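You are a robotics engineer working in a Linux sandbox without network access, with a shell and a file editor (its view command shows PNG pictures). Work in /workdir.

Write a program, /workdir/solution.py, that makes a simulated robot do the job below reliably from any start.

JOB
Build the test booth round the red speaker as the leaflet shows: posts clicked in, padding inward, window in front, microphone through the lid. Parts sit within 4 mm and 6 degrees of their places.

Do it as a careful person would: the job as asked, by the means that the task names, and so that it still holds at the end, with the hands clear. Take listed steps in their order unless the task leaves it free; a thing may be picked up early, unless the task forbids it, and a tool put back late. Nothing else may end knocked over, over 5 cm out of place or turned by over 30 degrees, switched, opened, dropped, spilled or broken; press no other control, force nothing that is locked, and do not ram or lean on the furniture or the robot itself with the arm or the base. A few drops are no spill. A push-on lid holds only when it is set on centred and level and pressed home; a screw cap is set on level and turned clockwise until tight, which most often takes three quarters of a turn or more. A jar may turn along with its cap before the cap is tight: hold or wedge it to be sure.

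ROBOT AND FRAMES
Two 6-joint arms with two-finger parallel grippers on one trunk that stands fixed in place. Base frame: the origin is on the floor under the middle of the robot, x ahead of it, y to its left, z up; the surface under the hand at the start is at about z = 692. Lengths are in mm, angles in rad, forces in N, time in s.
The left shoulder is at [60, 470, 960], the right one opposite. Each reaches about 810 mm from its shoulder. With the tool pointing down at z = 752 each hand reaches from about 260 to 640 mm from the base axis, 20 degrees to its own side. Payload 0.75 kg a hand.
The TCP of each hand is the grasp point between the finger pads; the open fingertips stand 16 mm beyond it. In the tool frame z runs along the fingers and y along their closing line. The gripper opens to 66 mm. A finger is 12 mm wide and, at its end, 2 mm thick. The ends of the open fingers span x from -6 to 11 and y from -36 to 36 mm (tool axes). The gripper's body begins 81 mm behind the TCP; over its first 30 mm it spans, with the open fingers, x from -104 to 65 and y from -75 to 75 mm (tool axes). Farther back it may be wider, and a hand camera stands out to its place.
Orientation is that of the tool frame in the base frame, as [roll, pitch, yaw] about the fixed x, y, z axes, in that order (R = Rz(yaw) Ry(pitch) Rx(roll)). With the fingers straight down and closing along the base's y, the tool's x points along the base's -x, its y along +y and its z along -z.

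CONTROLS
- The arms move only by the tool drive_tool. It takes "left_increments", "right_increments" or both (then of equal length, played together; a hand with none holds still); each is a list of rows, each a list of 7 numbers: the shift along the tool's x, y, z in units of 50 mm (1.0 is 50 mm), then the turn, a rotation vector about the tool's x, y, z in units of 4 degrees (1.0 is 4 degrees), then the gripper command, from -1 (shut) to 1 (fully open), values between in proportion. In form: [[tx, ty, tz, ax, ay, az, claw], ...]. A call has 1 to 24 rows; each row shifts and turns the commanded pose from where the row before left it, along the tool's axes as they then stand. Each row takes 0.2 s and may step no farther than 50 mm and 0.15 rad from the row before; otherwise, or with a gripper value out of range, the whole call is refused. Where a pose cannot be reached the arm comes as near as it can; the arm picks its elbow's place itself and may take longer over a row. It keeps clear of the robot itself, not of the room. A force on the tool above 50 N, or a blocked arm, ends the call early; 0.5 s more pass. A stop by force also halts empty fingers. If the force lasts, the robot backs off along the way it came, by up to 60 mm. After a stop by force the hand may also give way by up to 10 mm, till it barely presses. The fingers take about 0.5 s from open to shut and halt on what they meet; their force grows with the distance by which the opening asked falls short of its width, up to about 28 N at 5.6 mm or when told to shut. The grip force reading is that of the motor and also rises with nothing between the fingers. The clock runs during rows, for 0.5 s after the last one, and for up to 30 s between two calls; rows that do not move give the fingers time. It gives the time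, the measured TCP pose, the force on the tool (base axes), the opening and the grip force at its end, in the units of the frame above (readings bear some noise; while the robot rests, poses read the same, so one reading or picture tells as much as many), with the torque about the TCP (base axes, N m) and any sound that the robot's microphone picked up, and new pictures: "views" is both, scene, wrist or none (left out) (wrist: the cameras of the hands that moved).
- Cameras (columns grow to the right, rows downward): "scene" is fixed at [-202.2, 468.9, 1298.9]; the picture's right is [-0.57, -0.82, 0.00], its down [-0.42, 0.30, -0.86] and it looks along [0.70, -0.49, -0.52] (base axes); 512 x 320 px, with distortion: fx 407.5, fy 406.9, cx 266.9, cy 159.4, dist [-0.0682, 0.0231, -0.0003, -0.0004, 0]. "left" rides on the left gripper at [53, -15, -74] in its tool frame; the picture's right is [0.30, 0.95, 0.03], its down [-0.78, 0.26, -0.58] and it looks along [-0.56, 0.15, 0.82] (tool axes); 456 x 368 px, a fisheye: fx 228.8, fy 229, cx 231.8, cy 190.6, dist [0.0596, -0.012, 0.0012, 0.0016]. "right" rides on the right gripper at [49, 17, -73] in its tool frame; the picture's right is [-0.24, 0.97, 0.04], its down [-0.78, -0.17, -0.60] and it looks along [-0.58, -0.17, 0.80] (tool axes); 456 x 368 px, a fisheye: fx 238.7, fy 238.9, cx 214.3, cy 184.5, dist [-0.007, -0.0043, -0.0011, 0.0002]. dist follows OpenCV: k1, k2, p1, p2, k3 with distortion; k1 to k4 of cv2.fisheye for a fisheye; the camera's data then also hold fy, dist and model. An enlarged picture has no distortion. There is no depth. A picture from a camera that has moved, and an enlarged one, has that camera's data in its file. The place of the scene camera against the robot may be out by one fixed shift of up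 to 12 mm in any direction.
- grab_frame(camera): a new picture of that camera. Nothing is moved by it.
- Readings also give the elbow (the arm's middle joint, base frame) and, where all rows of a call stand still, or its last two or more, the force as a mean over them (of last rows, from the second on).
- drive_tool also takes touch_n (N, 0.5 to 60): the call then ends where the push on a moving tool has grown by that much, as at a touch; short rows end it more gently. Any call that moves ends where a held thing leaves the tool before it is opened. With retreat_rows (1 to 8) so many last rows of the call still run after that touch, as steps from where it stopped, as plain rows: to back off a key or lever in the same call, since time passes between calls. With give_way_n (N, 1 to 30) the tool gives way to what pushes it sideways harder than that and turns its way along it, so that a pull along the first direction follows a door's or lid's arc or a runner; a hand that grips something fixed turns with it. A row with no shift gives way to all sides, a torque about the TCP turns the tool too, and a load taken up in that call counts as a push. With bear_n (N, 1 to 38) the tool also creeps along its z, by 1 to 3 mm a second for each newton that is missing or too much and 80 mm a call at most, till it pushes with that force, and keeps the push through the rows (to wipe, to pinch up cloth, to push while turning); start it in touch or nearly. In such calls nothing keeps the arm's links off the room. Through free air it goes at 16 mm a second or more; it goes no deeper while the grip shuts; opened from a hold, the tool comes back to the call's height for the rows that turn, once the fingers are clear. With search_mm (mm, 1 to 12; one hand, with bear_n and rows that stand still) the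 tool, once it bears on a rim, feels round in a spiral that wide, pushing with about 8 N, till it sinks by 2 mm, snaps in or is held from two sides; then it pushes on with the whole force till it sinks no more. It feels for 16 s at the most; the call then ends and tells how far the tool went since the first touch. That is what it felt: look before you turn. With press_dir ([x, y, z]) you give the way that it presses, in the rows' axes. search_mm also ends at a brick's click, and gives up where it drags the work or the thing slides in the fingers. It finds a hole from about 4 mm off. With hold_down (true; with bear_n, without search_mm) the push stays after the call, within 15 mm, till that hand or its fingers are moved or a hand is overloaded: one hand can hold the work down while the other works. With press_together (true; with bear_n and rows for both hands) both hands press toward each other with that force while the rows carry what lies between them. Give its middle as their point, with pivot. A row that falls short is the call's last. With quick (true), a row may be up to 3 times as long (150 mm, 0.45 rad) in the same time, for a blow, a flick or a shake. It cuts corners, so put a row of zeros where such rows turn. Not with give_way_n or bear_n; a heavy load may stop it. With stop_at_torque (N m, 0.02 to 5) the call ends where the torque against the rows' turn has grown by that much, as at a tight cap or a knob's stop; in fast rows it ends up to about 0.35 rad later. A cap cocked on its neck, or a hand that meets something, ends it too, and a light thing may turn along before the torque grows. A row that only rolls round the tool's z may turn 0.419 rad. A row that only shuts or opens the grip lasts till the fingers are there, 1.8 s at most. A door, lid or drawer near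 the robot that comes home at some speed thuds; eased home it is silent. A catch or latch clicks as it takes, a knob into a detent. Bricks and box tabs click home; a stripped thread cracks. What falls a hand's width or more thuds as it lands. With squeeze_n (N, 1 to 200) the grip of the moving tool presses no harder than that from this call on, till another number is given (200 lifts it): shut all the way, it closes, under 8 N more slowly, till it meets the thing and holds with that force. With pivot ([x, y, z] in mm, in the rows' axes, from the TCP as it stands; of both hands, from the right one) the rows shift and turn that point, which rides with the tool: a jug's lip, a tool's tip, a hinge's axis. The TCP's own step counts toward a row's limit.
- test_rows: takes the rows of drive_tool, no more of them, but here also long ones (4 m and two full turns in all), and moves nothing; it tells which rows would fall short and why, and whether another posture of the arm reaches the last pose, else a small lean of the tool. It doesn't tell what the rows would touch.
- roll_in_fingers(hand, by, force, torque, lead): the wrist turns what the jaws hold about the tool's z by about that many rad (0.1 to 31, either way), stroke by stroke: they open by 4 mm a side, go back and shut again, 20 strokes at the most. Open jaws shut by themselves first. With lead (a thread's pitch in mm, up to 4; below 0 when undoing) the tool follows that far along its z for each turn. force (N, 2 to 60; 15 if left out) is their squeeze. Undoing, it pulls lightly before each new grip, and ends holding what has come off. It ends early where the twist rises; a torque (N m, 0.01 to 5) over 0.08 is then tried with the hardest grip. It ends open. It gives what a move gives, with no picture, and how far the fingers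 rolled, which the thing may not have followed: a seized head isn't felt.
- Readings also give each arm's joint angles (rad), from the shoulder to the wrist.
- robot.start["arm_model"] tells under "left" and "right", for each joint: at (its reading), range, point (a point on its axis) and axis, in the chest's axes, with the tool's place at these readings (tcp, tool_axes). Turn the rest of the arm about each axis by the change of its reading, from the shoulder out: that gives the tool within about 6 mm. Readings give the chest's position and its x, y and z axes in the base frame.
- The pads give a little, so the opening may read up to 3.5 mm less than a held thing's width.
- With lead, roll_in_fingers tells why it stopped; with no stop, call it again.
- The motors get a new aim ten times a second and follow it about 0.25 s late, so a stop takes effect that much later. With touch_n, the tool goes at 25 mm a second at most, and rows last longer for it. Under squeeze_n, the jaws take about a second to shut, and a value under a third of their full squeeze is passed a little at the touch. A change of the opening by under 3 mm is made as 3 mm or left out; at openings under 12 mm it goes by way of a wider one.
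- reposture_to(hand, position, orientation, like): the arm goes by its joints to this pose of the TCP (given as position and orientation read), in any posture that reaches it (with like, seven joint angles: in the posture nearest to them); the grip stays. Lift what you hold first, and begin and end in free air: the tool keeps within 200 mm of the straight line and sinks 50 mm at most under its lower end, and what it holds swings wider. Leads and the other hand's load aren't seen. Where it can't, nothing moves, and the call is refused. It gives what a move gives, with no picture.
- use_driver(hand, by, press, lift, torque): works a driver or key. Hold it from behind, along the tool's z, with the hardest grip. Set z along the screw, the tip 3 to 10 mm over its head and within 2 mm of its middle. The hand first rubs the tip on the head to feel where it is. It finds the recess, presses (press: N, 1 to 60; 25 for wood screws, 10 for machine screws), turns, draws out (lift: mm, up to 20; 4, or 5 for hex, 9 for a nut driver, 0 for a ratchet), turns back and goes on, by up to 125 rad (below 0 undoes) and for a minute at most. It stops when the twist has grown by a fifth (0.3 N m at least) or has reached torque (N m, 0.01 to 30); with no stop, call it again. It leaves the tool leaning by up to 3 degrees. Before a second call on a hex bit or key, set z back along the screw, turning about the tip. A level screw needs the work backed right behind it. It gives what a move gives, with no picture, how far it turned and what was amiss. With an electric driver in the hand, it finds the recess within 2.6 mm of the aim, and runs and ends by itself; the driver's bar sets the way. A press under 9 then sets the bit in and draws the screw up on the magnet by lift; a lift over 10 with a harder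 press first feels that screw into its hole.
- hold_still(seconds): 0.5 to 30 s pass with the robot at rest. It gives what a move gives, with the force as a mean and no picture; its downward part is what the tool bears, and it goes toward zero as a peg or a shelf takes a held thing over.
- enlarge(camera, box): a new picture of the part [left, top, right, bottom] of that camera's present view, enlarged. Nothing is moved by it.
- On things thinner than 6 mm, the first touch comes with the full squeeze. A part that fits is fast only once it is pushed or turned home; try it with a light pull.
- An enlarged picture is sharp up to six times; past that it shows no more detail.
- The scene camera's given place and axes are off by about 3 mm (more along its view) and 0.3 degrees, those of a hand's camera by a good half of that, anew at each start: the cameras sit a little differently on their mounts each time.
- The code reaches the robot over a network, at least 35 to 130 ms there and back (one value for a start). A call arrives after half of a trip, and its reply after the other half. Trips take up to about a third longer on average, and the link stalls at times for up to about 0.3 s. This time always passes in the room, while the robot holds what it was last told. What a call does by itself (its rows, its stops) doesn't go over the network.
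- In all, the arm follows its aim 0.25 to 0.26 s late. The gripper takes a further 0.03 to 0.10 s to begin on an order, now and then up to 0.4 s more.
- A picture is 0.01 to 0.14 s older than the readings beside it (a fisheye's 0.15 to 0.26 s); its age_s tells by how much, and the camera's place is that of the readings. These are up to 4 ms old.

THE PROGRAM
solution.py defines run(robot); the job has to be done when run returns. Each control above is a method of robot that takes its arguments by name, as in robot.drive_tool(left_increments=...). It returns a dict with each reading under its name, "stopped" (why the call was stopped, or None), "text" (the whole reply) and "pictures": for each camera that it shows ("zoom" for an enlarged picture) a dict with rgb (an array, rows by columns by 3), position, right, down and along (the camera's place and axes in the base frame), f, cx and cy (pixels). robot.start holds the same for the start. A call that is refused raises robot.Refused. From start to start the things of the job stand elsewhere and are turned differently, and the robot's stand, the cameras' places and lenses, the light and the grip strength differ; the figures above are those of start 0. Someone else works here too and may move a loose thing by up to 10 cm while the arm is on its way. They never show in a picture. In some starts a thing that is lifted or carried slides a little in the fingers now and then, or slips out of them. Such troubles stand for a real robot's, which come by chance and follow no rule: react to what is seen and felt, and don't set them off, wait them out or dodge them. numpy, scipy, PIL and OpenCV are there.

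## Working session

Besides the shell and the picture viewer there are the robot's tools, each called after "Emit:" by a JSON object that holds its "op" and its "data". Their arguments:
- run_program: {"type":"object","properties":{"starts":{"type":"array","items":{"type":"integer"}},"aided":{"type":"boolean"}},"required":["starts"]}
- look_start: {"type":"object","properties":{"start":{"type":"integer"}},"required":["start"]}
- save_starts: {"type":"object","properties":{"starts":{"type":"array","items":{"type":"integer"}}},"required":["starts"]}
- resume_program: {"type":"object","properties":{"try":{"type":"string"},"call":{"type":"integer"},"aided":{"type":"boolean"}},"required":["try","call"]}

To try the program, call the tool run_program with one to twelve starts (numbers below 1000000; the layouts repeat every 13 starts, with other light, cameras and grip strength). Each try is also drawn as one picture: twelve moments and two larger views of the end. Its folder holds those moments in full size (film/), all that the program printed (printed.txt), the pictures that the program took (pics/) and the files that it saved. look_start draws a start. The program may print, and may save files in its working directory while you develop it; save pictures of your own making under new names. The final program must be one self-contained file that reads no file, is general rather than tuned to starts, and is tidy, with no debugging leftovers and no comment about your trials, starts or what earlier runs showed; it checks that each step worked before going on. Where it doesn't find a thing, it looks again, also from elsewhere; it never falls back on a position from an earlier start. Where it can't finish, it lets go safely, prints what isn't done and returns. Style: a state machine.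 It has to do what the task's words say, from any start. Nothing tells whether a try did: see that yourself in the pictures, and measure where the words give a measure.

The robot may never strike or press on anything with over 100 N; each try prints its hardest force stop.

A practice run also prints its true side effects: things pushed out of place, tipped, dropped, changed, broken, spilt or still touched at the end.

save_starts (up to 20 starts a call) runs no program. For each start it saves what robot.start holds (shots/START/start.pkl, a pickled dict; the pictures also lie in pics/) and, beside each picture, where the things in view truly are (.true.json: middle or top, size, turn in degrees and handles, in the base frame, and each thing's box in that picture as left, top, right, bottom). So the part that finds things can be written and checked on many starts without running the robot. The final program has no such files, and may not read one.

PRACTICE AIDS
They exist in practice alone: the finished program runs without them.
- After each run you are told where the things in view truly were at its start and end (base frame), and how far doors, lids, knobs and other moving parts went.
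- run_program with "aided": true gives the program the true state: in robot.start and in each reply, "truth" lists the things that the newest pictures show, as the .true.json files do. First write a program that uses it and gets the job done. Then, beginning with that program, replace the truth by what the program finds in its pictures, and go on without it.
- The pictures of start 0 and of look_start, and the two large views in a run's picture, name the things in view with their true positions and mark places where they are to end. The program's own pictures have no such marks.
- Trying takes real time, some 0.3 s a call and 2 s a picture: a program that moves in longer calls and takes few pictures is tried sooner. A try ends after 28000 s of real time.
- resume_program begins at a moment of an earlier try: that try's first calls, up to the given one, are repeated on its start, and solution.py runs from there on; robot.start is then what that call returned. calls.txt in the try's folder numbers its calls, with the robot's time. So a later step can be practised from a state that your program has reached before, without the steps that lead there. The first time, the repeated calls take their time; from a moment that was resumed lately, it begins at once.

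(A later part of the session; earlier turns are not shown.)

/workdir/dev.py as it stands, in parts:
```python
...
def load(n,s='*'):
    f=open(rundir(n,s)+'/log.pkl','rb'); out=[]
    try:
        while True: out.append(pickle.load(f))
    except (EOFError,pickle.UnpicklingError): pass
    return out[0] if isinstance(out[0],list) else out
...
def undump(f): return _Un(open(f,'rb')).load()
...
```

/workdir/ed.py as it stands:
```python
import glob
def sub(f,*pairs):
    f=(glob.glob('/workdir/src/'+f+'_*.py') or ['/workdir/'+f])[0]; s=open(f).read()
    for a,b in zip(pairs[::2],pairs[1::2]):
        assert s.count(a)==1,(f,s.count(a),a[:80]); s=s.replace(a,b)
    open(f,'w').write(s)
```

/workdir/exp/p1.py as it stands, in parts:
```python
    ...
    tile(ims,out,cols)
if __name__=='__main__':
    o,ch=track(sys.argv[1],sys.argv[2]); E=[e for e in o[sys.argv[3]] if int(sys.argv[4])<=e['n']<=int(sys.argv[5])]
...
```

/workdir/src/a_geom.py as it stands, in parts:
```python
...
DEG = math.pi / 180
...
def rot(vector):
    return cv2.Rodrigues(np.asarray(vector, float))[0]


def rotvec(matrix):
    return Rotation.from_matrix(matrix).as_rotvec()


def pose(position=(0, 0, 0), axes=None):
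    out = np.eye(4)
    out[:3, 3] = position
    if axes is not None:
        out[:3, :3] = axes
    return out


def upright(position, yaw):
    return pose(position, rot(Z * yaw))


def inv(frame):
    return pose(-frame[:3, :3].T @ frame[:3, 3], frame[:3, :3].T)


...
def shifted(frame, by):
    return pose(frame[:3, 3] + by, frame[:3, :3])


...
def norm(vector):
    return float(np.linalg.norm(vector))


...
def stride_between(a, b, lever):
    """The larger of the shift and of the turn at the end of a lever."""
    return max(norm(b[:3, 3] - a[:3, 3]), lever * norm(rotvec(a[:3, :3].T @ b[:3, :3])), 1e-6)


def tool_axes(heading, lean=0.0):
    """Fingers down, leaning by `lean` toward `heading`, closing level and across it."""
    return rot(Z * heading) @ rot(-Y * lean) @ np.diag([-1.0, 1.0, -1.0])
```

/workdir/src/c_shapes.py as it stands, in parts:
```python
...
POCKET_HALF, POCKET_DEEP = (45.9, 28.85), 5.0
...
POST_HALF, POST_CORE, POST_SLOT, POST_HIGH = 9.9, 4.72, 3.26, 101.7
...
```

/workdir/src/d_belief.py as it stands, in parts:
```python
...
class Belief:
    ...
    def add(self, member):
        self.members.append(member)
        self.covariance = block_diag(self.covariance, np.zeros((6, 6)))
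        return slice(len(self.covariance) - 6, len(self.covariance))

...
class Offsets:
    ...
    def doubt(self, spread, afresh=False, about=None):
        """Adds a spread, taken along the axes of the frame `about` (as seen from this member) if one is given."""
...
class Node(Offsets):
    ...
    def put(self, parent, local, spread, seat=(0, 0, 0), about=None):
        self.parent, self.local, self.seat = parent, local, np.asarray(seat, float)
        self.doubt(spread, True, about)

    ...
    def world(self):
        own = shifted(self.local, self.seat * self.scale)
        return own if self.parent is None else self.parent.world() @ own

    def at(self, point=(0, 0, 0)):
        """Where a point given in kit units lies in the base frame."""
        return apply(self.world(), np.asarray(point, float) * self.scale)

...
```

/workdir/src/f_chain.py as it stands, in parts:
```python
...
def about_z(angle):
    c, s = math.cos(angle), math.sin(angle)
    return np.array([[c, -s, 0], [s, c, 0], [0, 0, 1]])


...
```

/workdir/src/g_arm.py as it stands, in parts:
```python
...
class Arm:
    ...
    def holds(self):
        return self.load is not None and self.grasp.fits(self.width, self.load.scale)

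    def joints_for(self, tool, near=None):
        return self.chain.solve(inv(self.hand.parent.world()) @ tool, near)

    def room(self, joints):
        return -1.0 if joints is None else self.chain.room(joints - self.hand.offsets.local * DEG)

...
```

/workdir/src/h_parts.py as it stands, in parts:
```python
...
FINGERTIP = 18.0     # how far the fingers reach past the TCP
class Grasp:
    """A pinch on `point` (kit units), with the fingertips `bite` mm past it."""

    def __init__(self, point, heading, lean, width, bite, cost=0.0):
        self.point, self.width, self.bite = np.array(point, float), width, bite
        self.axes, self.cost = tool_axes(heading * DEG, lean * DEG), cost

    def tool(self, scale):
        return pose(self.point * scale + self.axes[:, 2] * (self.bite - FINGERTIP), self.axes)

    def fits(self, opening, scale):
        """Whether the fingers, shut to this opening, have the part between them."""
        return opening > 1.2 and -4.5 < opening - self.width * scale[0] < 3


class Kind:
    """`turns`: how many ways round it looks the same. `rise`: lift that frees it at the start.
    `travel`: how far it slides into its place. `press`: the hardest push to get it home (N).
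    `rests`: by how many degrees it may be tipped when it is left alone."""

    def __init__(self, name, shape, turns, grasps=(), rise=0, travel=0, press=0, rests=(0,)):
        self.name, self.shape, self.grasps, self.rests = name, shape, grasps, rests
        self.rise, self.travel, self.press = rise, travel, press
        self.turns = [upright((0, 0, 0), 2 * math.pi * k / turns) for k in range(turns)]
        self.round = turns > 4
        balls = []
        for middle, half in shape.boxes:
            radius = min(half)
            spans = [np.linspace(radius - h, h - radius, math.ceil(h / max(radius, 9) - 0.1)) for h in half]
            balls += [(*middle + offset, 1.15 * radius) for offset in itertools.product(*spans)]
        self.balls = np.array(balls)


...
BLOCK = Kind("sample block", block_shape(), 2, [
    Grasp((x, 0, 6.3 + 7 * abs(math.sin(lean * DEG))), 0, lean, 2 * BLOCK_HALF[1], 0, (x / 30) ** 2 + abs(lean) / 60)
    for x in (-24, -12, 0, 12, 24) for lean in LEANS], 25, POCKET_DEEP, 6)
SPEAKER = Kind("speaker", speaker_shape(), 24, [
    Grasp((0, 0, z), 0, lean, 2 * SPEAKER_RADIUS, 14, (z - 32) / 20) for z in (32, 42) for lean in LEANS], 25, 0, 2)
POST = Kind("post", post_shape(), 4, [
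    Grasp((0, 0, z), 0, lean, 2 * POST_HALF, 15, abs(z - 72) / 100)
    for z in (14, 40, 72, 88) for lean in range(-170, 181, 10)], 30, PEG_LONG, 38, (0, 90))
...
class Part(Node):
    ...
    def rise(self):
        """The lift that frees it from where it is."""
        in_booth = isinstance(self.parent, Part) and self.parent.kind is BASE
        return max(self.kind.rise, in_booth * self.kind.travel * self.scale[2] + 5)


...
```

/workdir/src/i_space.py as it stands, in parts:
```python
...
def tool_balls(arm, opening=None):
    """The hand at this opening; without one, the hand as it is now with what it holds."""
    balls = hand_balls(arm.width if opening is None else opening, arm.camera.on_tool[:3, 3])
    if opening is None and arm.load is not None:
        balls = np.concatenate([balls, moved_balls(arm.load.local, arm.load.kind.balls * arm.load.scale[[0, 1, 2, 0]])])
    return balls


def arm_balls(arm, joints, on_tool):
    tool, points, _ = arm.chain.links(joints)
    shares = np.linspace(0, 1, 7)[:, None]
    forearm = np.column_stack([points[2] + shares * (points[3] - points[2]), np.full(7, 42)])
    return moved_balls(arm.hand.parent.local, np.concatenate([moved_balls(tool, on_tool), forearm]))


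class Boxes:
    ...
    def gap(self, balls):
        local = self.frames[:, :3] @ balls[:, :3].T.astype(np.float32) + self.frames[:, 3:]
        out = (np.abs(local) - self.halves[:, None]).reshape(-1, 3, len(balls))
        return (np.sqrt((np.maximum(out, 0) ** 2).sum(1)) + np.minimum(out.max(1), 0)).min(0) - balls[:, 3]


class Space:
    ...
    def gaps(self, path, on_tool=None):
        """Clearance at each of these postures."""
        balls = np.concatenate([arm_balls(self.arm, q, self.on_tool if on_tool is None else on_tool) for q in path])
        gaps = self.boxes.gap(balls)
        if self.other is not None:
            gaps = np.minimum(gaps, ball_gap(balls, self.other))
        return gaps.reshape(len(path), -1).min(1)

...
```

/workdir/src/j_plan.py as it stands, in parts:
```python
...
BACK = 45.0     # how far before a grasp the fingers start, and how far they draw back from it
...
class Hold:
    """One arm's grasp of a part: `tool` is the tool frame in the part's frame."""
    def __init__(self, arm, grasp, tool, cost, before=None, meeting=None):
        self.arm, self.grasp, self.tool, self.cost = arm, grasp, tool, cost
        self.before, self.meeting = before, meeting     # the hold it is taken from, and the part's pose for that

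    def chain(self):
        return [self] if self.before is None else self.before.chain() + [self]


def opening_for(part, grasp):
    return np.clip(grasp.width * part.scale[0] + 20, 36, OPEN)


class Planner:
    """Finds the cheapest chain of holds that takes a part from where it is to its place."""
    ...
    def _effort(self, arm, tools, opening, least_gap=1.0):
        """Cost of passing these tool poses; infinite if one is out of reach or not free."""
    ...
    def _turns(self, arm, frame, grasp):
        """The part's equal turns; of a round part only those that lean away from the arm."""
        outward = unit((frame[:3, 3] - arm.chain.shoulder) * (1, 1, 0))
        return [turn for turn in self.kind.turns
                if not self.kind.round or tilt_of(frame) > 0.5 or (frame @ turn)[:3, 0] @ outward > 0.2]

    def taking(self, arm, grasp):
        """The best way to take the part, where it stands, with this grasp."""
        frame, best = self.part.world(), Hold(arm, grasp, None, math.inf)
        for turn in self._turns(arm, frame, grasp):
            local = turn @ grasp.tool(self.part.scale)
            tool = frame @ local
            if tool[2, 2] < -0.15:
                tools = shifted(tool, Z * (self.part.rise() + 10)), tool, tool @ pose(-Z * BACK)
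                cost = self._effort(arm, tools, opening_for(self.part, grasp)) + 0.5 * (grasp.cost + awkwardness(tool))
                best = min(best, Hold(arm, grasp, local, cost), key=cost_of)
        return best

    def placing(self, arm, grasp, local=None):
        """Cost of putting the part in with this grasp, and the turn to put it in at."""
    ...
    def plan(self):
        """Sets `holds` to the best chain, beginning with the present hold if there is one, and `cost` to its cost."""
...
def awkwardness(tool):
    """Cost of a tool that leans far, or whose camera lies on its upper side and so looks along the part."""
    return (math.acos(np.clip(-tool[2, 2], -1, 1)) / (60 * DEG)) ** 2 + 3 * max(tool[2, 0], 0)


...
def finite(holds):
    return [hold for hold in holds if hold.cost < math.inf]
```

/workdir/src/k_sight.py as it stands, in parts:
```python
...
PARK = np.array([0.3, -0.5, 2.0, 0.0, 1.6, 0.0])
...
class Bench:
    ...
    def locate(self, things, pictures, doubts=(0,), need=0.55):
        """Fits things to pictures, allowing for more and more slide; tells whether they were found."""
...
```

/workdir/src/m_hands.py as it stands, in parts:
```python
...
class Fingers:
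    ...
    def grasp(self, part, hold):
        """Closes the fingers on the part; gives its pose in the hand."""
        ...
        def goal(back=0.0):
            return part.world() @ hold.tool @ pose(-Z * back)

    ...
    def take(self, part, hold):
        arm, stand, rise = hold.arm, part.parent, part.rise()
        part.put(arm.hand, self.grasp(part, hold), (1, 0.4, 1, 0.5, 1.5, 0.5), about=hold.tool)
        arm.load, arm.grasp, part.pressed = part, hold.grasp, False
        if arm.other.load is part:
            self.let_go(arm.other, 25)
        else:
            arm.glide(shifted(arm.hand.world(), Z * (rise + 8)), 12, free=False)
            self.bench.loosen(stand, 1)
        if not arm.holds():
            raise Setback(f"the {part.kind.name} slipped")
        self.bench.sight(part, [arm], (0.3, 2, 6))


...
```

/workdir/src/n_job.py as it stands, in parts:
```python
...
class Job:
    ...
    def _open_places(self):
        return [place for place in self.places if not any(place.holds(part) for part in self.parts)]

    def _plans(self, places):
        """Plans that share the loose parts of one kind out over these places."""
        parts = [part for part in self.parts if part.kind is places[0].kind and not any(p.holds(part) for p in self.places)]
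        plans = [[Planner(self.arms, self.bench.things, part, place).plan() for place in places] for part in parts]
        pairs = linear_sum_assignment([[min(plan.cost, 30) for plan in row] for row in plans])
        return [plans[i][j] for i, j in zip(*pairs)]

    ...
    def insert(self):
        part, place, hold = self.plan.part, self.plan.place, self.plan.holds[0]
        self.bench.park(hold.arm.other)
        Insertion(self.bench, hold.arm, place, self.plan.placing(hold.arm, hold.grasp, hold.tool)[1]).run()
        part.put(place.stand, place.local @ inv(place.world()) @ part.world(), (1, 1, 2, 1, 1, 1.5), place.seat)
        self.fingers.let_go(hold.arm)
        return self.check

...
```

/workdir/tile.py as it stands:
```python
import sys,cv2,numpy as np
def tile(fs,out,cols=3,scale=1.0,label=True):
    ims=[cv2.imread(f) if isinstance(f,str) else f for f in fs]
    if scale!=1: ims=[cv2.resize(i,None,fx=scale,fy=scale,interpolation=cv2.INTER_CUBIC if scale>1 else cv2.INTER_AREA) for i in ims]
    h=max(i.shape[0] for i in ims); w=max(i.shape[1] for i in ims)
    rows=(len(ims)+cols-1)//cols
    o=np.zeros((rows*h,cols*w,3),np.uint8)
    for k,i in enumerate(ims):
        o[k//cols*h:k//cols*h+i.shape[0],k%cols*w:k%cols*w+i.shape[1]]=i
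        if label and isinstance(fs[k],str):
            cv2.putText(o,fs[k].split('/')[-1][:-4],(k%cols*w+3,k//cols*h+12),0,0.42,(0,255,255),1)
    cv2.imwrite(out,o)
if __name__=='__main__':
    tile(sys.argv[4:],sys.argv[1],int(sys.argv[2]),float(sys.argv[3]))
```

View /workdir/v/a.png

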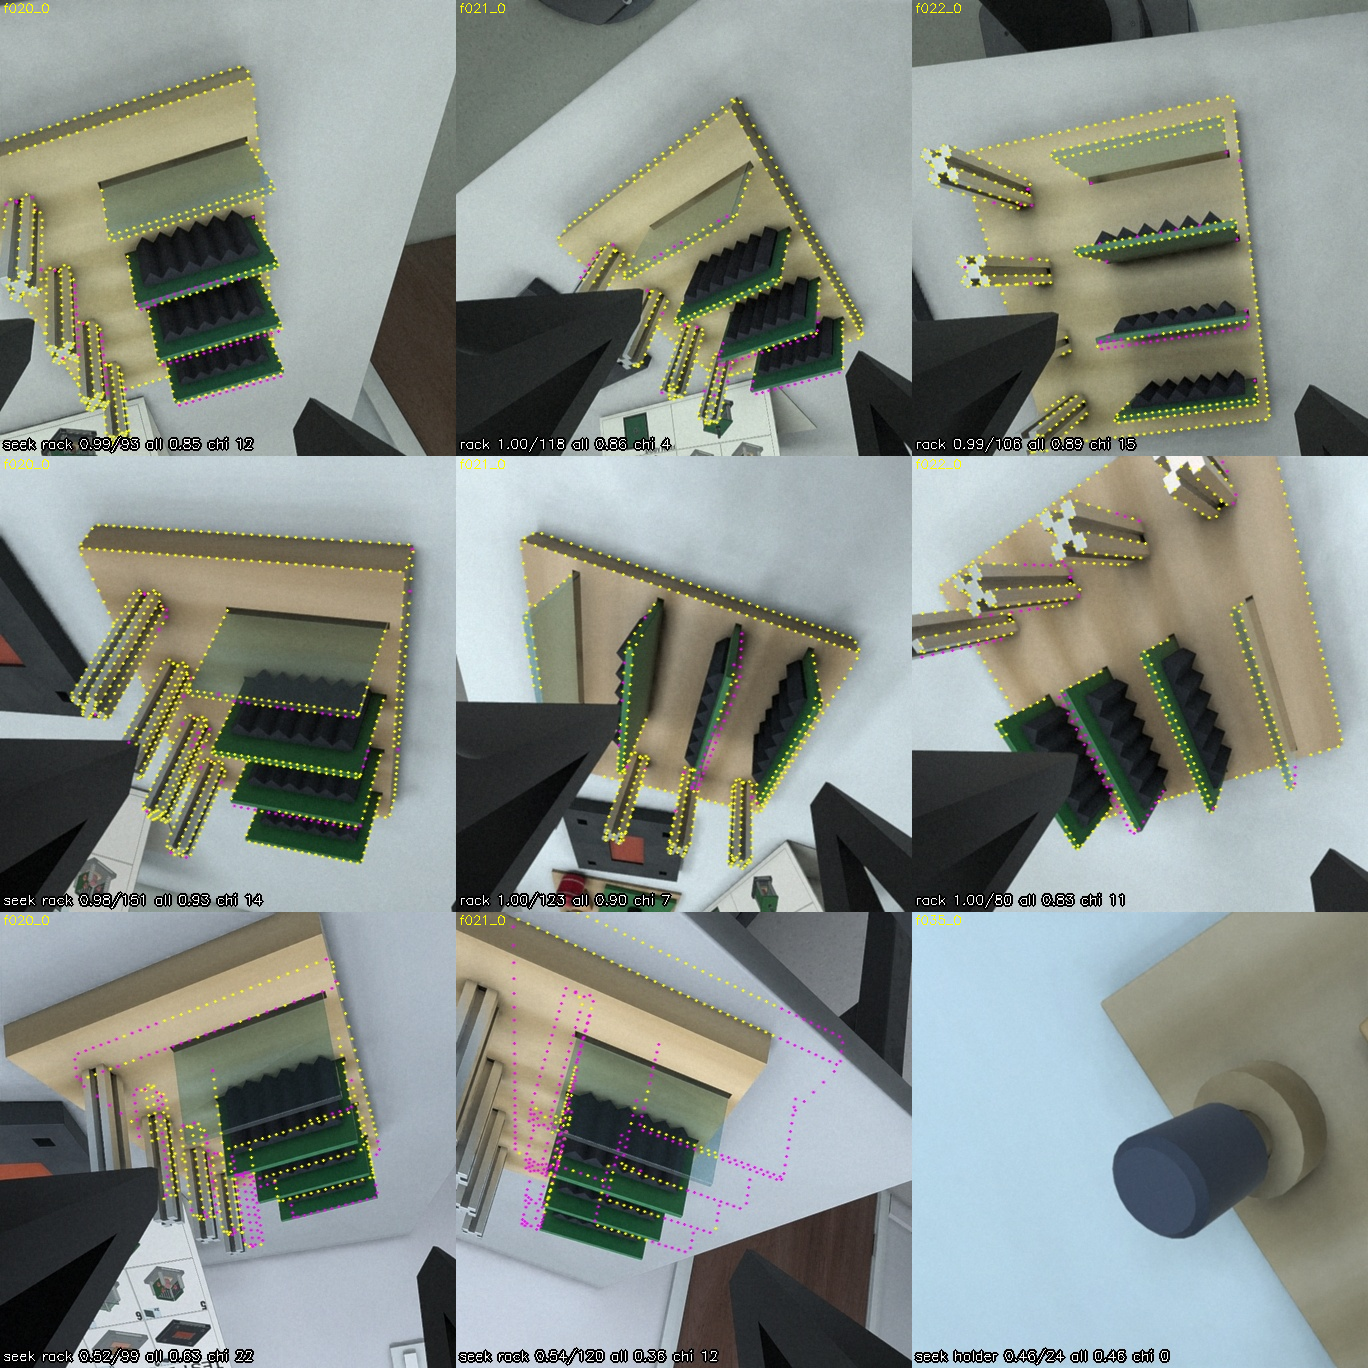

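```bash
cd /workdir && cat > /tmp/e.py <<'E'
import sys; sys.path.insert(0,'/workdir')
from ed import sub
sub('l','''[picture], need=0)
''','''[picture], need=0)
            for pane in panes:
                pane.doubt(PANE_PLAY)
                self.bench.locate([pane], [picture])
''','across, play = upright((0, 0, 0), math.pi / 2), (1.5, 1, 0.5, 2, 0.2, 1)','across = upright((0, 0, 0), math.pi / 2)',
'rack, across, play, (x','rack, across, PANE_PLAY, (x','put(rack, across, play,','put(rack, across, PANE_PLAY,',
'''class Sweep:''','''PANE_PLAY = 1.5, 1, 0.5, 2, 0.2, 1     # of a pane in its slot of the rack, in mm and degrees


class Sweep:''')
E
python3 /tmp/e.py
mkdir -p jobs; for s in 39 40 41 42 43 44 45 46 47 49 50 51; do cp runs/021_start$s/job.pkl jobs/$((s-39)).pkl; done
cat > exp/plan3.py <<'E'
import sys; sys.path.insert(0,'/workdir')
import dev
from dev import *
def describe(p): return '%.1f '%p.cost+' '.join('%s%d@%d,%d'%(h.arm.side[0].upper(),round(np.arctan2(-h.grasp.axes[2,0],-h.grasp.axes[2,2])/DEG),*h.grasp.point[[0,2]].round()) for h in p.holds)
dev.describe=describe
def getjob(k):
    j=undump('/workdir/jobs/%s.pkl'%k)
    class R: n=0
    for a in j.arms: a.robot=R; a.hand.read=PARK*(1 if a.side=='left' else -1,1,1,1,1,1)
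    for t in j.bench.things:
        if isinstance(t,Part): t.shape=t.kind.shape
    return j
def settle(part,pl): part.put(pl.stand,pl.local,(0,)*6,pl.seat); part.pressed=True
if __name__=='__main__':
  for k in sys.argv[1:]:
    j=getjob(k); out=[]; t=time.time()
    while j._open_places():
        places=j._open_places(); plans=j._plans([p for p in places if p.kind is places[0].kind])
        p=max(finite(plans),key=lambda plan: plan.cost - plan.holds[-1].cost - plan.holds[0].cost) if finite(plans) else plans[0]
        why='' if p.holds else 'take %.1f place %.1f'%(min(p.taking(a,g).cost for a in j.arms for g in p.grasps),min(p.placing(a,g)[0] for a in j.arms for g in p.grasps))
        out.append(p.kind.name.split()[-1][:3]+' '+describe(p)+why); settle(p.part,p.place)
    print(k,'%.0fs'%(time.time()-t),' | '.join(out),flush=True)
E
python3 exp/plan3.py 0 1 2 3 4 5 > /tmp/o1 & python3 exp/plan3.py 6 7 8 10 11 12 > /tmp/o2; wait; cat /tmp/o1 /tmp/o2
```

```text
0 13s blo 2.8 R10@0,8 | spe 0.1 R10@0,32 | pos 0.4 L20@0,72 | pos 0.1 L10@0,72 | pos 0.0 L0@0,72 | pos 0.7 R30@0,72 | wal 0.4 L30@0,87 | wal 0.1 L10@0,85 | wal 4.7 L60@42,90 R0@-14,84 | win 0.1 L10@0,73 | lid 0.1 R10@0,25 | mic 0.3 R10@0,84
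1 11s blo inf take inf place 2.0 | spe 1.2 R-10@0,32 | pos 0.0 R0@0,72 | pos 0.0 R0@0,72 | pos 0.0 R0@0,72 | pos 0.1 R10@0,72 | wal 0.8 R10@-14,85 | wal 0.9 R40@0,88 | wal 0.4 R20@-14,86 | win 0.1 R10@0,73 | lid 0.1 R0@0,25 | mic 1.5 R-10@0,84
2 14s blo 2.8 R10@0,8 | spe 0.1 R10@0,32 | pos 0.7 L30@0,72 | pos 0.1 L10@0,72 | pos 4.1 L40@0,88 | pos 2.2 R50@0,88 | wal 3.1 L50@0,89 | wal 1.1 L40@0,88 | wal 0.5 L30@0,87 | win 4.8 L60@-42,78 R0@14,72 | lid 0.1 R10@0,25 | mic 0.4 R20@0,84
3 16s blo 4.3 R30@-12,10 | spe 0.6 R30@0,32 | pos 0.7 L30@0,72 | pos 0.5 L30@0,72 | pos 0.0 L0@0,72 | pos inf take 0.0 place 0.6 | wal 1.5 L40@0,88 | wal 0.2 L20@0,86 | wal 0.2 L20@0,86 | win inf take 0.0 place inf | lid 0.5 R30@0,25 | mic 0.7 R30@0,84
4 15s blo 2.6 R10@0,8 | spe 0.0 R0@0,32 | pos 0.0 R0@0,72 | pos 0.1 R10@0,72 | pos 0.4 R30@0,72 | pos 1.2 R50@0,72 | wal 0.8 R40@0,88 | wal 4.4 L60@42,90 R0@-14,84 | wal 4.4 L60@42,90 R0@-14,84 | win 0.4 R30@0,76 | lid 0.0 R0@0,25 | mic 0.1 R0@0,70
5 12s blo 2.8 R10@0,8 | spe 0.1 R10@0,32 | pos 8.5 L40@0,88 R80@0,40 | pos 1.6 R60@0,72 | pos 0.6 L30@0,72 | pos 1.0 R40@0,72 | wal 5.6 L-20@-42,86 R40@0,88 | wal 4.7 L70@42,90 R20@-14,86 | wal inf take inf place inf | win 6.9 L50@-42,77 R40@14,76 | lid 0.2 R20@0,25 | mic 0.5 R20@0,70
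6 13s blo 2.3 R10@0,8 | spe 0.0 R0@0,32 | pos 0.2 R20@0,72 | pos 0.4 R30@0,72 | pos 1.1 R50@0,72 | pos 0.9 L40@0,72 | wal 7.3 L40@42,88 R50@14,89 | wal 4.5 L60@42,90 R0@-14,84 | wal 5.4 L80@42,90 R20@-28,86 | win 3.2 R40@14,76 | lid 0.1 R0@0,25 | mic 0.2 R10@0,70
7 13s blo 2.7 R10@0,8 | spe 0.2 R10@0,32 | pos 7.7 L30@0,88 R80@0,40 | pos 1.1 R50@0,72 | pos 1.3 L40@0,88 | pos 0.4 R30@0,72 | wal 5.5 L-10@-42,85 R40@14,88 | wal 4.6 L70@42,90 R20@-14,86 | wal inf take 0.0 place inf | win 4.9 L60@-42,78 R30@0,76 | lid 0.2 R20@0,25 | mic 0.5 R30@0,70
8 13s blo 2.7 R10@0,8 | spe 0.1 R0@0,32 | pos 0.1 L10@0,72 | pos 0.0 L0@0,72 | pos 0.0 L0@0,72 | pos 0.0 L0@0,72 | wal 0.3 L20@0,86 | wal 0.0 L0@0,84 | wal 0.0 L0@0,84 | win 0.0 L0@0,72 | lid 0.1 R0@0,25 | mic 0.3 R10@0,84
10 12s blo 2.3 R10@0,8 | spe 0.1 R10@0,32 | pos 1.6 R60@0,72 | pos 1.1 L50@0,72 | pos 1.1 L50@0,72 | pos 0.8 L40@0,72 | wal 4.8 L60@42,90 R30@-14,87 | wal 4.5 L60@42,90 R0@-14,84 | wal 5.2 L70@42,90 R10@0,85 | win 2.5 L40@0,76 | lid 0.1 R10@0,25 | mic 0.3 R20@0,70
11 12s blo 2.5 R10@0,8 | spe 0.0 R0@0,32 | pos 1.1 R50@0,72 | pos 0.1 R10@0,72 | pos 0.4 R20@0,72 | pos 8.4 R60@0,88 L-140@0,14 R10@0,72 | wal 2.4 R50@14,89 | wal 4.8 L60@42,90 R0@-14,84 | wal 4.7 L60@42,90 R0@-14,84 | win 1.5 R40@14,76 | lid 0.0 R0@0,25 | mic 0.2 R0@0,70
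12 12s blo 2.6 R10@0,8 | spe 0.0 R0@0,32 | pos 1.1 R50@0,72 | pos 9.5 L50@0,88 R80@0,40 | pos 0.4 R30@0,72 | pos 0.1 R10@0,72 | wal 3.0 R50@0,89 | wal 4.4 L60@42,90 R0@-14,84 | wal 5.3 L80@42,90 R20@-14,86 | win 1.6 R40@0,76 | lid 0.1 R0@0,25 | mic 0.3 R10@0,70
```

```bash
cd /workdir && cat > /tmp/a.py <<'E'
import sys; sys.path.insert(0,'/workdir/exp')
from plan3 import *
j=getjob(1); part=[p for p in j.parts if p.kind is BLOCK][0]; arm=j.arms[1]
print(arm.chain.upper,arm.chain.fore,arm.chain.hand,arm.chain.low,arm.chain.high,arm.chain.crook)
others=[t for t in j.bench.things if t is not part]; res=[]
B=[Boxes([t]) for t in others]
for turn,skew,tilt,x,lean in itertools.product((0,180),range(-32,33,8),(-8,0,8),(-30,-15,0,15,30),range(-60,61,10)):
    g=Grasp((x,0,2.5+7*abs(math.sin(lean*DEG))+35*abs(math.sin(tilt*DEG))),skew,lean,55.6,0)
    tool=part.world()@upright((0,0,0),turn*DEG)@g.tool(part.scale)@pose(Z*18)@pose(axes=rot(X*tilt*DEG))@pose(-Z*18)
    q=arm.joints_for(tool)
    if arm.room(q)<0: continue
    balls=arm_balls(arm,q,tool_balls(arm,66)); gaps=[b.gap(balls[8:]).min() for b in B]
    k=np.argsort(gaps)[:2]
    res.append((round(min(gaps),1),turn,skew,tilt,x,lean,round(arm.room(q),2),[(getattr(getattr(others[i],'kind',0),'name','deck'),round(gaps[i])) for i in k]))
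for sk in (32,24,16,8):
  for tl in (0,8):
    for r in sorted([r for r in res if abs(r[2])==sk and abs(r[3])==tl],reverse=True)[:3]: print(*r)
E
python3 /tmp/a.py; ls runs/015_start1 runs/021_start40/film| head -40
```

```text
305.8781947115551 299.9858329988268 199.75857929010212 [-3.05 -1.82  0.03 -3.05 -1.83 -3.05] [3.05 1.22 3.11 3.05 2.2  3.05] 0.19586831406031494
6.0 180 -32 0 -30 -40 0.28 [('lid', 6), ('speaker', 8)]
6.0 0 -32 0 30 40 0.04 [('lid', 6), ('speaker', 8)]
3.0 180 -32 0 -15 -30 0.19 [('deck', 3), ('speaker', 6)]
8.5 180 -32 -8 -30 -30 0.24 [('lid', 9), ('deck', 10)]
8.5 0 -32 8 30 30 0.24 [('lid', 9), ('deck', 10)]
7.6 180 -32 -8 -15 -30 0.25 [('lid', 8), ('deck', 12)]
1.1 180 -24 0 -30 -40 0.24 [('deck', 1), ('lid', 6)]
1.1 0 -24 0 30 40 0.03 [('deck', 1), ('lid', 6)]
-0.1 180 -24 0 30 -30 0.23 [('deck', 0), ('speaker', 1)]
7.0 180 -24 -8 -15 -30 0.22 [('lid', 7), ('deck', 7)]
7.0 0 -24 8 15 30 0.22 [('lid', 7), ('deck', 7)]
6.3 180 -24 -8 0 -30 0.24 [('lid', 6), ('speaker', 7)]
1.3 0 -16 0 -30 50 0.02 [('deck', 1), ('speaker', 4)]
-0.5 0 -16 0 -15 50 0.01 [('deck', -1), ('lid', 0)]
-4.4 180 -16 0 30 -40 0.3 [('deck', -4), ('speaker', 4)]
4.8 180 -16 -8 -30 -40 0.26 [('deck', 5), ('lid', 5)]
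4.8 0 -16 8 30 40 0.21 [('deck', 5), ('speaker', 5)]
3.9 180 -16 -8 -15 -40 0.28 [('speaker', 4), ('lid', 5)]
-13.1 0 -8 0 -30 50 0.01 [('deck', -13), ('speaker', 5)]
-15.0 180 -8 0 15 -50 0.34 [('base', -15), ('deck', -15)]
-15.8 180 -8 0 30 -50 0.37 [('base', -16), ('deck', -13)]
3.4 0 -8 8 -30 50 0.14 [('speaker', 3), ('deck', 4)]
0.4 180 -8 -8 30 -40 0.33 [('deck', 0), ('speaker', 5)]
0.4 0 -8 8 -30 40 0.22 [('deck', 0), ('speaker', 5)]
runs/015_start1:
calls.txt
dbg.txt
f001_0.jpg
f002_0.jpg
f003_0.jpg
f004_0.jpg
f005_0.jpg
f006_0.jpg
film
film.png
log.pkl
pics
printed.txt
solution.py

runs/021_start40/film:
00_0s.png
01_11s.png
02_32s.png
03_46s.png
04_62s.png
05_74s.png
06_99s.png
07_116s.png
08_131s.png
09_149s.png
10_180s.png
11_201s.png
```

```bash
cd /workdir && cat > /tmp/a.py <<'E'
import sys; sys.path.insert(0,'/workdir/exp')
from plan3 import *
for k in sys.argv[1:]:
    j=getjob(k); left=list(j.parts); base=j.base; L0=base.local
    def nxt(pl): return min((p for p in left if p.kind is pl.kind),key=lambda p:-p.at()[0])
    for grp in (j.places[:2],j.places[2:6],j.places[6:10]):
        grp=sorted(grp,key=lambda pl:pl.world()[0,3])
        for pl in grp:
            part=nxt(pl)
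            def cost():
                p=Planner(j.arms,j.bench.things,part,pl); return min((p.placing(a,g)[0],a.side[0]) for a in j.arms for g in p.grasps)
            if pl.kind not in (BLOCK,SPEAKER) and cost()[0]>1.8:
                out=[]
                for d,a in ((0,0),(38,140),(38,180),(38,220)):
                    o=[]
                    for r in (-15,0,15):
                        base.local=shifted(L0@upright((0,0,0),r*DEG),d*about_z(a*DEG)[:,0]); o.append('%.1f%s'%cost())
                    out.append(' '.join(o))
                base.local=L0
                print(k,pl.kind.name[-4:],pl.world()[:2,3].round(),' | '.join(out),flush=True)
            left.remove(part); settle(part,pl)
E
python3 /tmp/a.py 2 3 5 6 > /tmp/o1 & python3 /tmp/a.py 7 10 11 12 > /tmp/o2; wait; cat /tmp/o1 /tmp/o2
```

```text
2 wall [556. -49.] 0.6r 2.8l 0.7l | 0.3r 0.6l 0.3l | 0.2r 0.6r 0.5l | 0.2r 0.4r 0.7l
3 ndow [577.  -1.] 1.0r infl 4.0l | 0.9r 3.1r 0.5l | 0.4r 1.0r 0.8l | 0.4r 0.8r 1.9l
5 wall [585. -84.] 0.7r infl infl | 0.6r 1.7r 3.9l | 0.3r 0.8r infl | 0.3r 0.8r infl
6 wall [ 527. -137.] 0.5r 1.9r infl | 0.3r 0.8r 4.1l | 0.2r 0.4r 2.2r | 0.1r 0.4r 2.0r
7 wall [ 624. -100.] infl infl infl | infl infl infl | infl infl infl | infl infl infl
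10 ndow [499.  -9.] 2.3l 2.3l 2.6r | 0.4l 0.4l 0.5l | 0.7l 0.6l 1.0r | 2.3l 2.4l 0.4r
```

```bash
cd /workdir && cat > /tmp/a.py <<'E'
import sys; sys.path.insert(0,'/workdir/exp')
from plan3 import *
def nm(a,g): return '%s%d@%d'%(a.side[0],round(np.arctan2(-g.axes[2,0],-g.axes[2,2])/DEG),g.point[2])
j=getjob(3)
for pl in j.places[:2]: settle([p for p in j.parts if p.kind is pl.kind][0],pl)
pl=max(j.places[2:6],key=lambda p:p.world()[0,3]-p.world()[1,3]); print(pl.world()[:3,3])
posts=[p for p in j.parts if p.kind is POST]
for part in posts:
    p=Planner(j.arms,j.bench.things,part,pl)
    print(part.at().round(),' '.join('%s:%.1f'%(nm(a,g),p.taking(a,g).cost) for a in j.arms for g in p.grasps if p.taking(a,g).cost<99 and g.point[2]<80))
    print(describe(p.plan()))
print(' '.join('%s:%.1f'%(nm(a,g),p.placing(a,g)[0]) for a in j.arms for g in p.grasps if p.placing(a,g)[0]<99))
print([[round(Planner(j.arms,j.bench.things,part,q).plan().cost,1) for q in j.places[2:6]] for part in posts],[q.world()[:2,3].round() for q in j.places[2:6]])
E
python3 /tmp/a.py
```

```text
[568.28 -59.19 716.81]
[398. 161. 718.] l-30@40:1.0 l-20@40:0.7 l-10@40:0.4 l0@40:0.2 l10@40:0.2 l20@40:0.2 l30@40:0.3 l40@40:0.4 l50@40:0.5 l-40@72:2.5 l-30@72:0.9 l-20@72:0.6 l-10@72:0.3 l0@72:0.0 l10@72:0.0 l20@72:0.1 l30@72:0.1 l40@72:0.2 l50@72:0.3 l60@72:0.5
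inf 
[455. 177. 718.] l-30@40:1.7 l-20@40:1.0 l-10@40:0.5 l0@40:0.3 l10@40:0.5 l20@40:0.5 l30@40:0.9 l-50@72:4.3 l-40@72:2.4 l-30@72:0.9 l-20@72:0.6 l-10@72:0.3 l0@72:0.0 l10@72:0.0 l20@72:0.1 l30@72:0.2 l40@72:2.5 l50@72:3.2
inf 
[511. 194. 718.] l-30@40:3.2 l-20@40:1.0 l-10@40:0.5 l0@40:0.3 l10@40:0.4 l20@40:0.7 l-40@72:2.4 l-30@72:0.9 l-20@72:0.6 l-10@72:0.3 l0@72:0.0 l10@72:0.0 l20@72:0.1 l30@72:0.2 l40@72:3.1
inf 
[567. 210. 718.] l-20@40:1.0 l-10@40:0.5 l0@40:0.2 l10@40:0.4 l20@40:0.9 l-40@72:3.7 l-30@72:0.9 l-20@72:0.6 l-10@72:0.3 l0@72:0.0 l10@72:0.0 l20@72:0.1 l30@72:0.2 l40@72:3.0
inf 
r-50@40:3.7 r-40@40:3.1 r-30@40:3.2 r30@40:1.7 r40@40:1.2 r50@40:1.4 r60@40:1.9 r70@40:3.5 r-60@72:3.8 r-50@72:3.1 r-40@72:2.5 r-30@72:2.1 r30@72:0.6 r40@72:0.6 r50@72:0.8 r60@72:1.1 r70@72:1.8 r80@72:3.5 r-70@88:6.1 r-60@88:3.8 r-50@88:3.2 r-40@88:2.6 r-30@88:2.1 r30@88:0.6 r40@88:0.7 r50@88:0.9 r60@88:1.2 r70@88:1.7 r80@88:2.7
[[np.float64(inf), 0.6, 0.0, 0.5], [np.float64(inf), 0.7, 0.0, 0.5], [np.float64(inf), 0.7, 0.0, 0.5], [np.float64(inf), 0.7, 0.0, 0.5]] [array([568., -59.]), array([587.,  57.]), array([471.,  75.]), array([452., -41.])]
```

```bash
cd /workdir && python3 -c "
from ed import sub
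sub('h','''2 * POST_HALF, 15, abs(z - 72) / 100)
    for z in (14, 40, 72, 88)''','''2 * POST_HALF, 10 + 5 * abs(math.cos(lean * DEG)), abs(z - 72) / 100)
    for z in (12, 32, 72, 92)''')"; python3 /tmp/a.py | cut -c1-200
```

```text
[568.28 -59.19 716.81]
[398. 161. 718.] l-30@32:1.1 l-20@32:0.8 l-10@32:0.5 l0@32:0.2 l10@32:0.3 l20@32:0.3 l30@32:0.4 l40@32:0.5 l50@32:0.6 l-40@72:2.5 l-30@72:0.9 l-20@72:0.6 l-10@72:0.3 l0@72:0.0 l10@72:0.0 l20@72:0.1 l3
9.4 L20@0,92 R70@0,32
[455. 177. 718.] l-30@32:1.9 l-20@32:1.1 l-10@32:0.6 l0@32:0.5 l10@32:0.5 l20@32:0.6 l30@32:1.1 l-50@72:4.4 l-40@72:2.1 l-30@72:0.9 l-20@72:0.6 l-10@72:0.3 l0@72:0.0 l10@72:0.0 l20@72:0.1 l30@72:0.2 l
9.4 L20@0,92 R70@0,32
[511. 194. 718.] l-20@32:1.1 l-10@32:0.6 l0@32:0.5 l10@32:0.5 l20@32:0.9 l-50@72:4.3 l-40@72:2.1 l-30@72:0.9 l-20@72:0.6 l-10@72:0.3 l0@72:0.0 l10@72:0.0 l20@72:0.1 l30@72:0.2 l40@72:2.3
9.4 L20@0,92 R70@0,32
[567. 210. 718.] l-20@32:1.1 l-10@32:0.5 l0@32:0.3 l10@32:0.5 l20@32:2.9 l-40@72:3.1 l-30@72:0.9 l-20@72:0.6 l-10@72:0.3 l0@72:0.0 l10@72:0.0 l20@72:0.1 l30@72:0.2 l40@72:2.3
9.4 L20@0,92 R70@0,32
r-50@32:3.9 r-40@32:3.3 r-30@32:3.6 r30@32:2.1 r40@32:1.4 r50@32:1.5 r60@32:2.1 r70@32:4.1 r-60@72:3.7 r-50@72:3.1 r-40@72:2.5 r-30@72:2.1 r30@72:0.6 r40@72:0.6 r50@72:0.8 r60@72:1.1 r70@72:1.7 r80@72
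[[9.4, 0.6, 0.0, 0.5], [9.4, 0.6, 0.0, 0.5], [9.4, 0.6, 0.0, 0.5], [9.4, 0.6, 0.0, 0.5]] [array([568., -59.]), array([587.,  57.]), array([471.,  75.]), array([452., -41.])]
```

```bash
cd /workdir && cp -r src old/src_021 && cat > /tmp/e.py <<'E'
import sys; sys.path.insert(0,'/workdir')
from ed import sub
sub('h','''    """A pinch on `point` (kit units), with the fingertips `bite` mm past it."""

    def __init__(self, point, heading, lean, width, bite, cost=0.0):
        self.point, self.width, self.bite = np.array(point, float), width, bite
        self.axes, self.cost = tool_axes(heading * DEG, lean * DEG), cost

    def tool(self, scale):
        return pose(self.point * scale + self.axes[:, 2] * (self.bite - FINGERTIP), self.axes)
''','''    """A pinch on `point` (kit units), with the fingertips `bite` mm past it."""

    def __init__(self, point, heading, lean, width, bite, cost=0.0):
        self.point, self.width, self.bite = np.array(point, float), width, bite
        self.axes, self.cost = tool_axes(heading * DEG, lean * DEG), cost

    def tool(self, scale, slant=(0, 0, 0)):
        axes = rot(np.multiply(slant, DEG)) @ self.axes
        return pose(self.point * scale + axes[:, 2] * (self.bite - FINGERTIP), axes)
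''','''    `rests`: by how many degrees it may be tipped when it is left alone."""

    def __init__(self, name, shape, turns, grasps=(), rise=0, travel=0, press=0, rests=(0,)):
        self.name, self.shape, self.grasps, self.rests = name, shape, grasps, rests
''','''    `rests`: by how many degrees it may be tipped when it is left alone.
    `slants`: degrees about its axes by which a cramped hand may be askew; it turns as the fingers shut."""

    def __init__(self, name, shape, turns, grasps=(), rise=0, travel=0, press=0, rests=(0,), slants=()):
        self.name, self.shape, self.grasps, self.rests, self.slants = name, shape, grasps, rests, slants
''','25, POCKET_DEEP, 6)','''25, POCKET_DEEP, 6,
    slants=list(itertools.product((-6, 0, 6), [0], (-20, 20))))''')
sub('j','''        self.before, self.meeting = before, meeting     # the hold it is taken from, and the part's pose for that
''','''        self.before, self.meeting = before, meeting     # the hold it is taken from, and the part's pose for that
        self.approach = tool     # the tool frame before the fingers shut
''','''        for turn in self._turns(arm, frame, grasp):
            local = turn @ grasp.tool(self.part.scale)
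            tool = frame @ local
            if tool[2, 2] < -0.15:
                tools = shifted(tool, Z * (self.part.rise() + 10)), tool, tool @ pose(-Z * BACK)
                cost = self._effort(arm, tools, opening_for(self.part, grasp)) + 0.5 * (grasp.cost + awkwardness(tool))
                best = min(best, Hold(arm, grasp, local, cost), key=cost_of)
        return best
''','''        for slant, turn in itertools.product([(0, 0, 0), *self.kind.slants], self._turns(arm, frame, grasp)):
            approach = turn @ grasp.tool(self.part.scale, slant)
            tool = frame @ approach
            cost = 0.5 * (grasp.cost + awkwardness(tool)) + norm(slant) / 6
            if tool[2, 2] < -0.15 and cost < best.cost:
                tools = shifted(tool, Z * (self.part.rise() + 10)), tool, tool @ pose(-Z * BACK)
                cost += self._effort(arm, tools, opening_for(self.part, grasp))
                if cost < best.cost:
                    best = Hold(arm, grasp, turn @ grasp.tool(self.part.scale), cost)
                    best.approach = approach
        return best

    def easiest_taking(self):
        return min((self.taking(arm, grasp) for arm in self.arms for grasp in self.grasps), key=cost_of)

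    def easiest_placing(self):
        return min(self.placing(arm, grasp)[0] for arm in self.arms for grasp in self.grasps)
''')
sub('m','return part.world() @ hold.tool @ pose(-Z * back)','return part.world() @ hold.approach @ pose(-Z * back)',
'''        part.put(arm.hand, self.grasp(part, hold), (1, 0.4, 1, 0.5, 1.5, 0.5), about=hold.tool)
''','''        askew = stride_between(hold.tool, hold.approach, 10)
        part.put(arm.hand, self.grasp(part, hold), np.add((1, 0.4, 1, 0.5, 1.5, 0.5), askew), about=hold.tool)
''')
E
python3 /tmp/e.py; cat > /tmp/a.py <<'E'
import sys; sys.path.insert(0,'/workdir/exp')
from plan3 import *
j=getjob(1); part=[p for p in j.parts if p.kind is BLOCK][0]; L=j.bench.table.local
for d in ((0,0,0),(0,0,-12),(0,0,12),(-4,0,0),(-4,0,-12)):
    j.bench.table.local=shifted(L,d); t=time.time()
    p=Planner(j.arms,j.bench.things,part,j.places[0]).plan(); print(d,describe(p),[rotvec((h.approach@inv(h.tool))[:3,:3])/DEG for h in p.holds],[h.cost for h in p.holds],time.time()-t)
E
python3 /tmp/a.py; for s in 1 14 27 40 53 66; do python3 -c "
import json,glob
for f in glob.glob('shots/$s/pics/*scene*.true.json'):
    T=json.load(open(f)); T=T if isinstance(T,list) else T['things']; print([t['centre'] for t in T if 'block' in t['name']],end=' ')
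import pickle; print(pickle.load(open('shots/$s/start.pkl','rb'))['chest position'])"; done
```

```text
(0, 0, 0) 8.6 R30@-12,10 [array([ -6.,  -0., -20.])] [6.066025993031923] 0.24176526069641113
(0, 0, -12) 8.6 R30@-12,10 [array([ -6.,  -0., -20.])] [6.062995093431633] 0.23493051528930664
(0, 0, 12) 8.6 R30@-12,10 [array([ -6.,  -0., -20.])] [6.0675103407078534] 0.2427985668182373
(-4, 0, 0) inf  [] [] 0.23951220512390137
(-4, 0, -12) inf  [] [] 0.23922419548034668
[[222.0, -485.0, 724.0]] [0.0, -0.1, 959.8]
[[222.0, -485.0, 724.0]] [-0.1, -0.1, 960.0]
[[222.0, -485.0, 724.0]] [0.0, -0.1, 960.1]
[[222.0, -485.0, 724.0]] [0.1, 0.1, 960.1]
[[222.0, -485.0, 724.0]] [-0.0, 0.1, 960.1]
[[222.0, -485.0, 724.0]] [-0.1, -0.1, 960.0]
```

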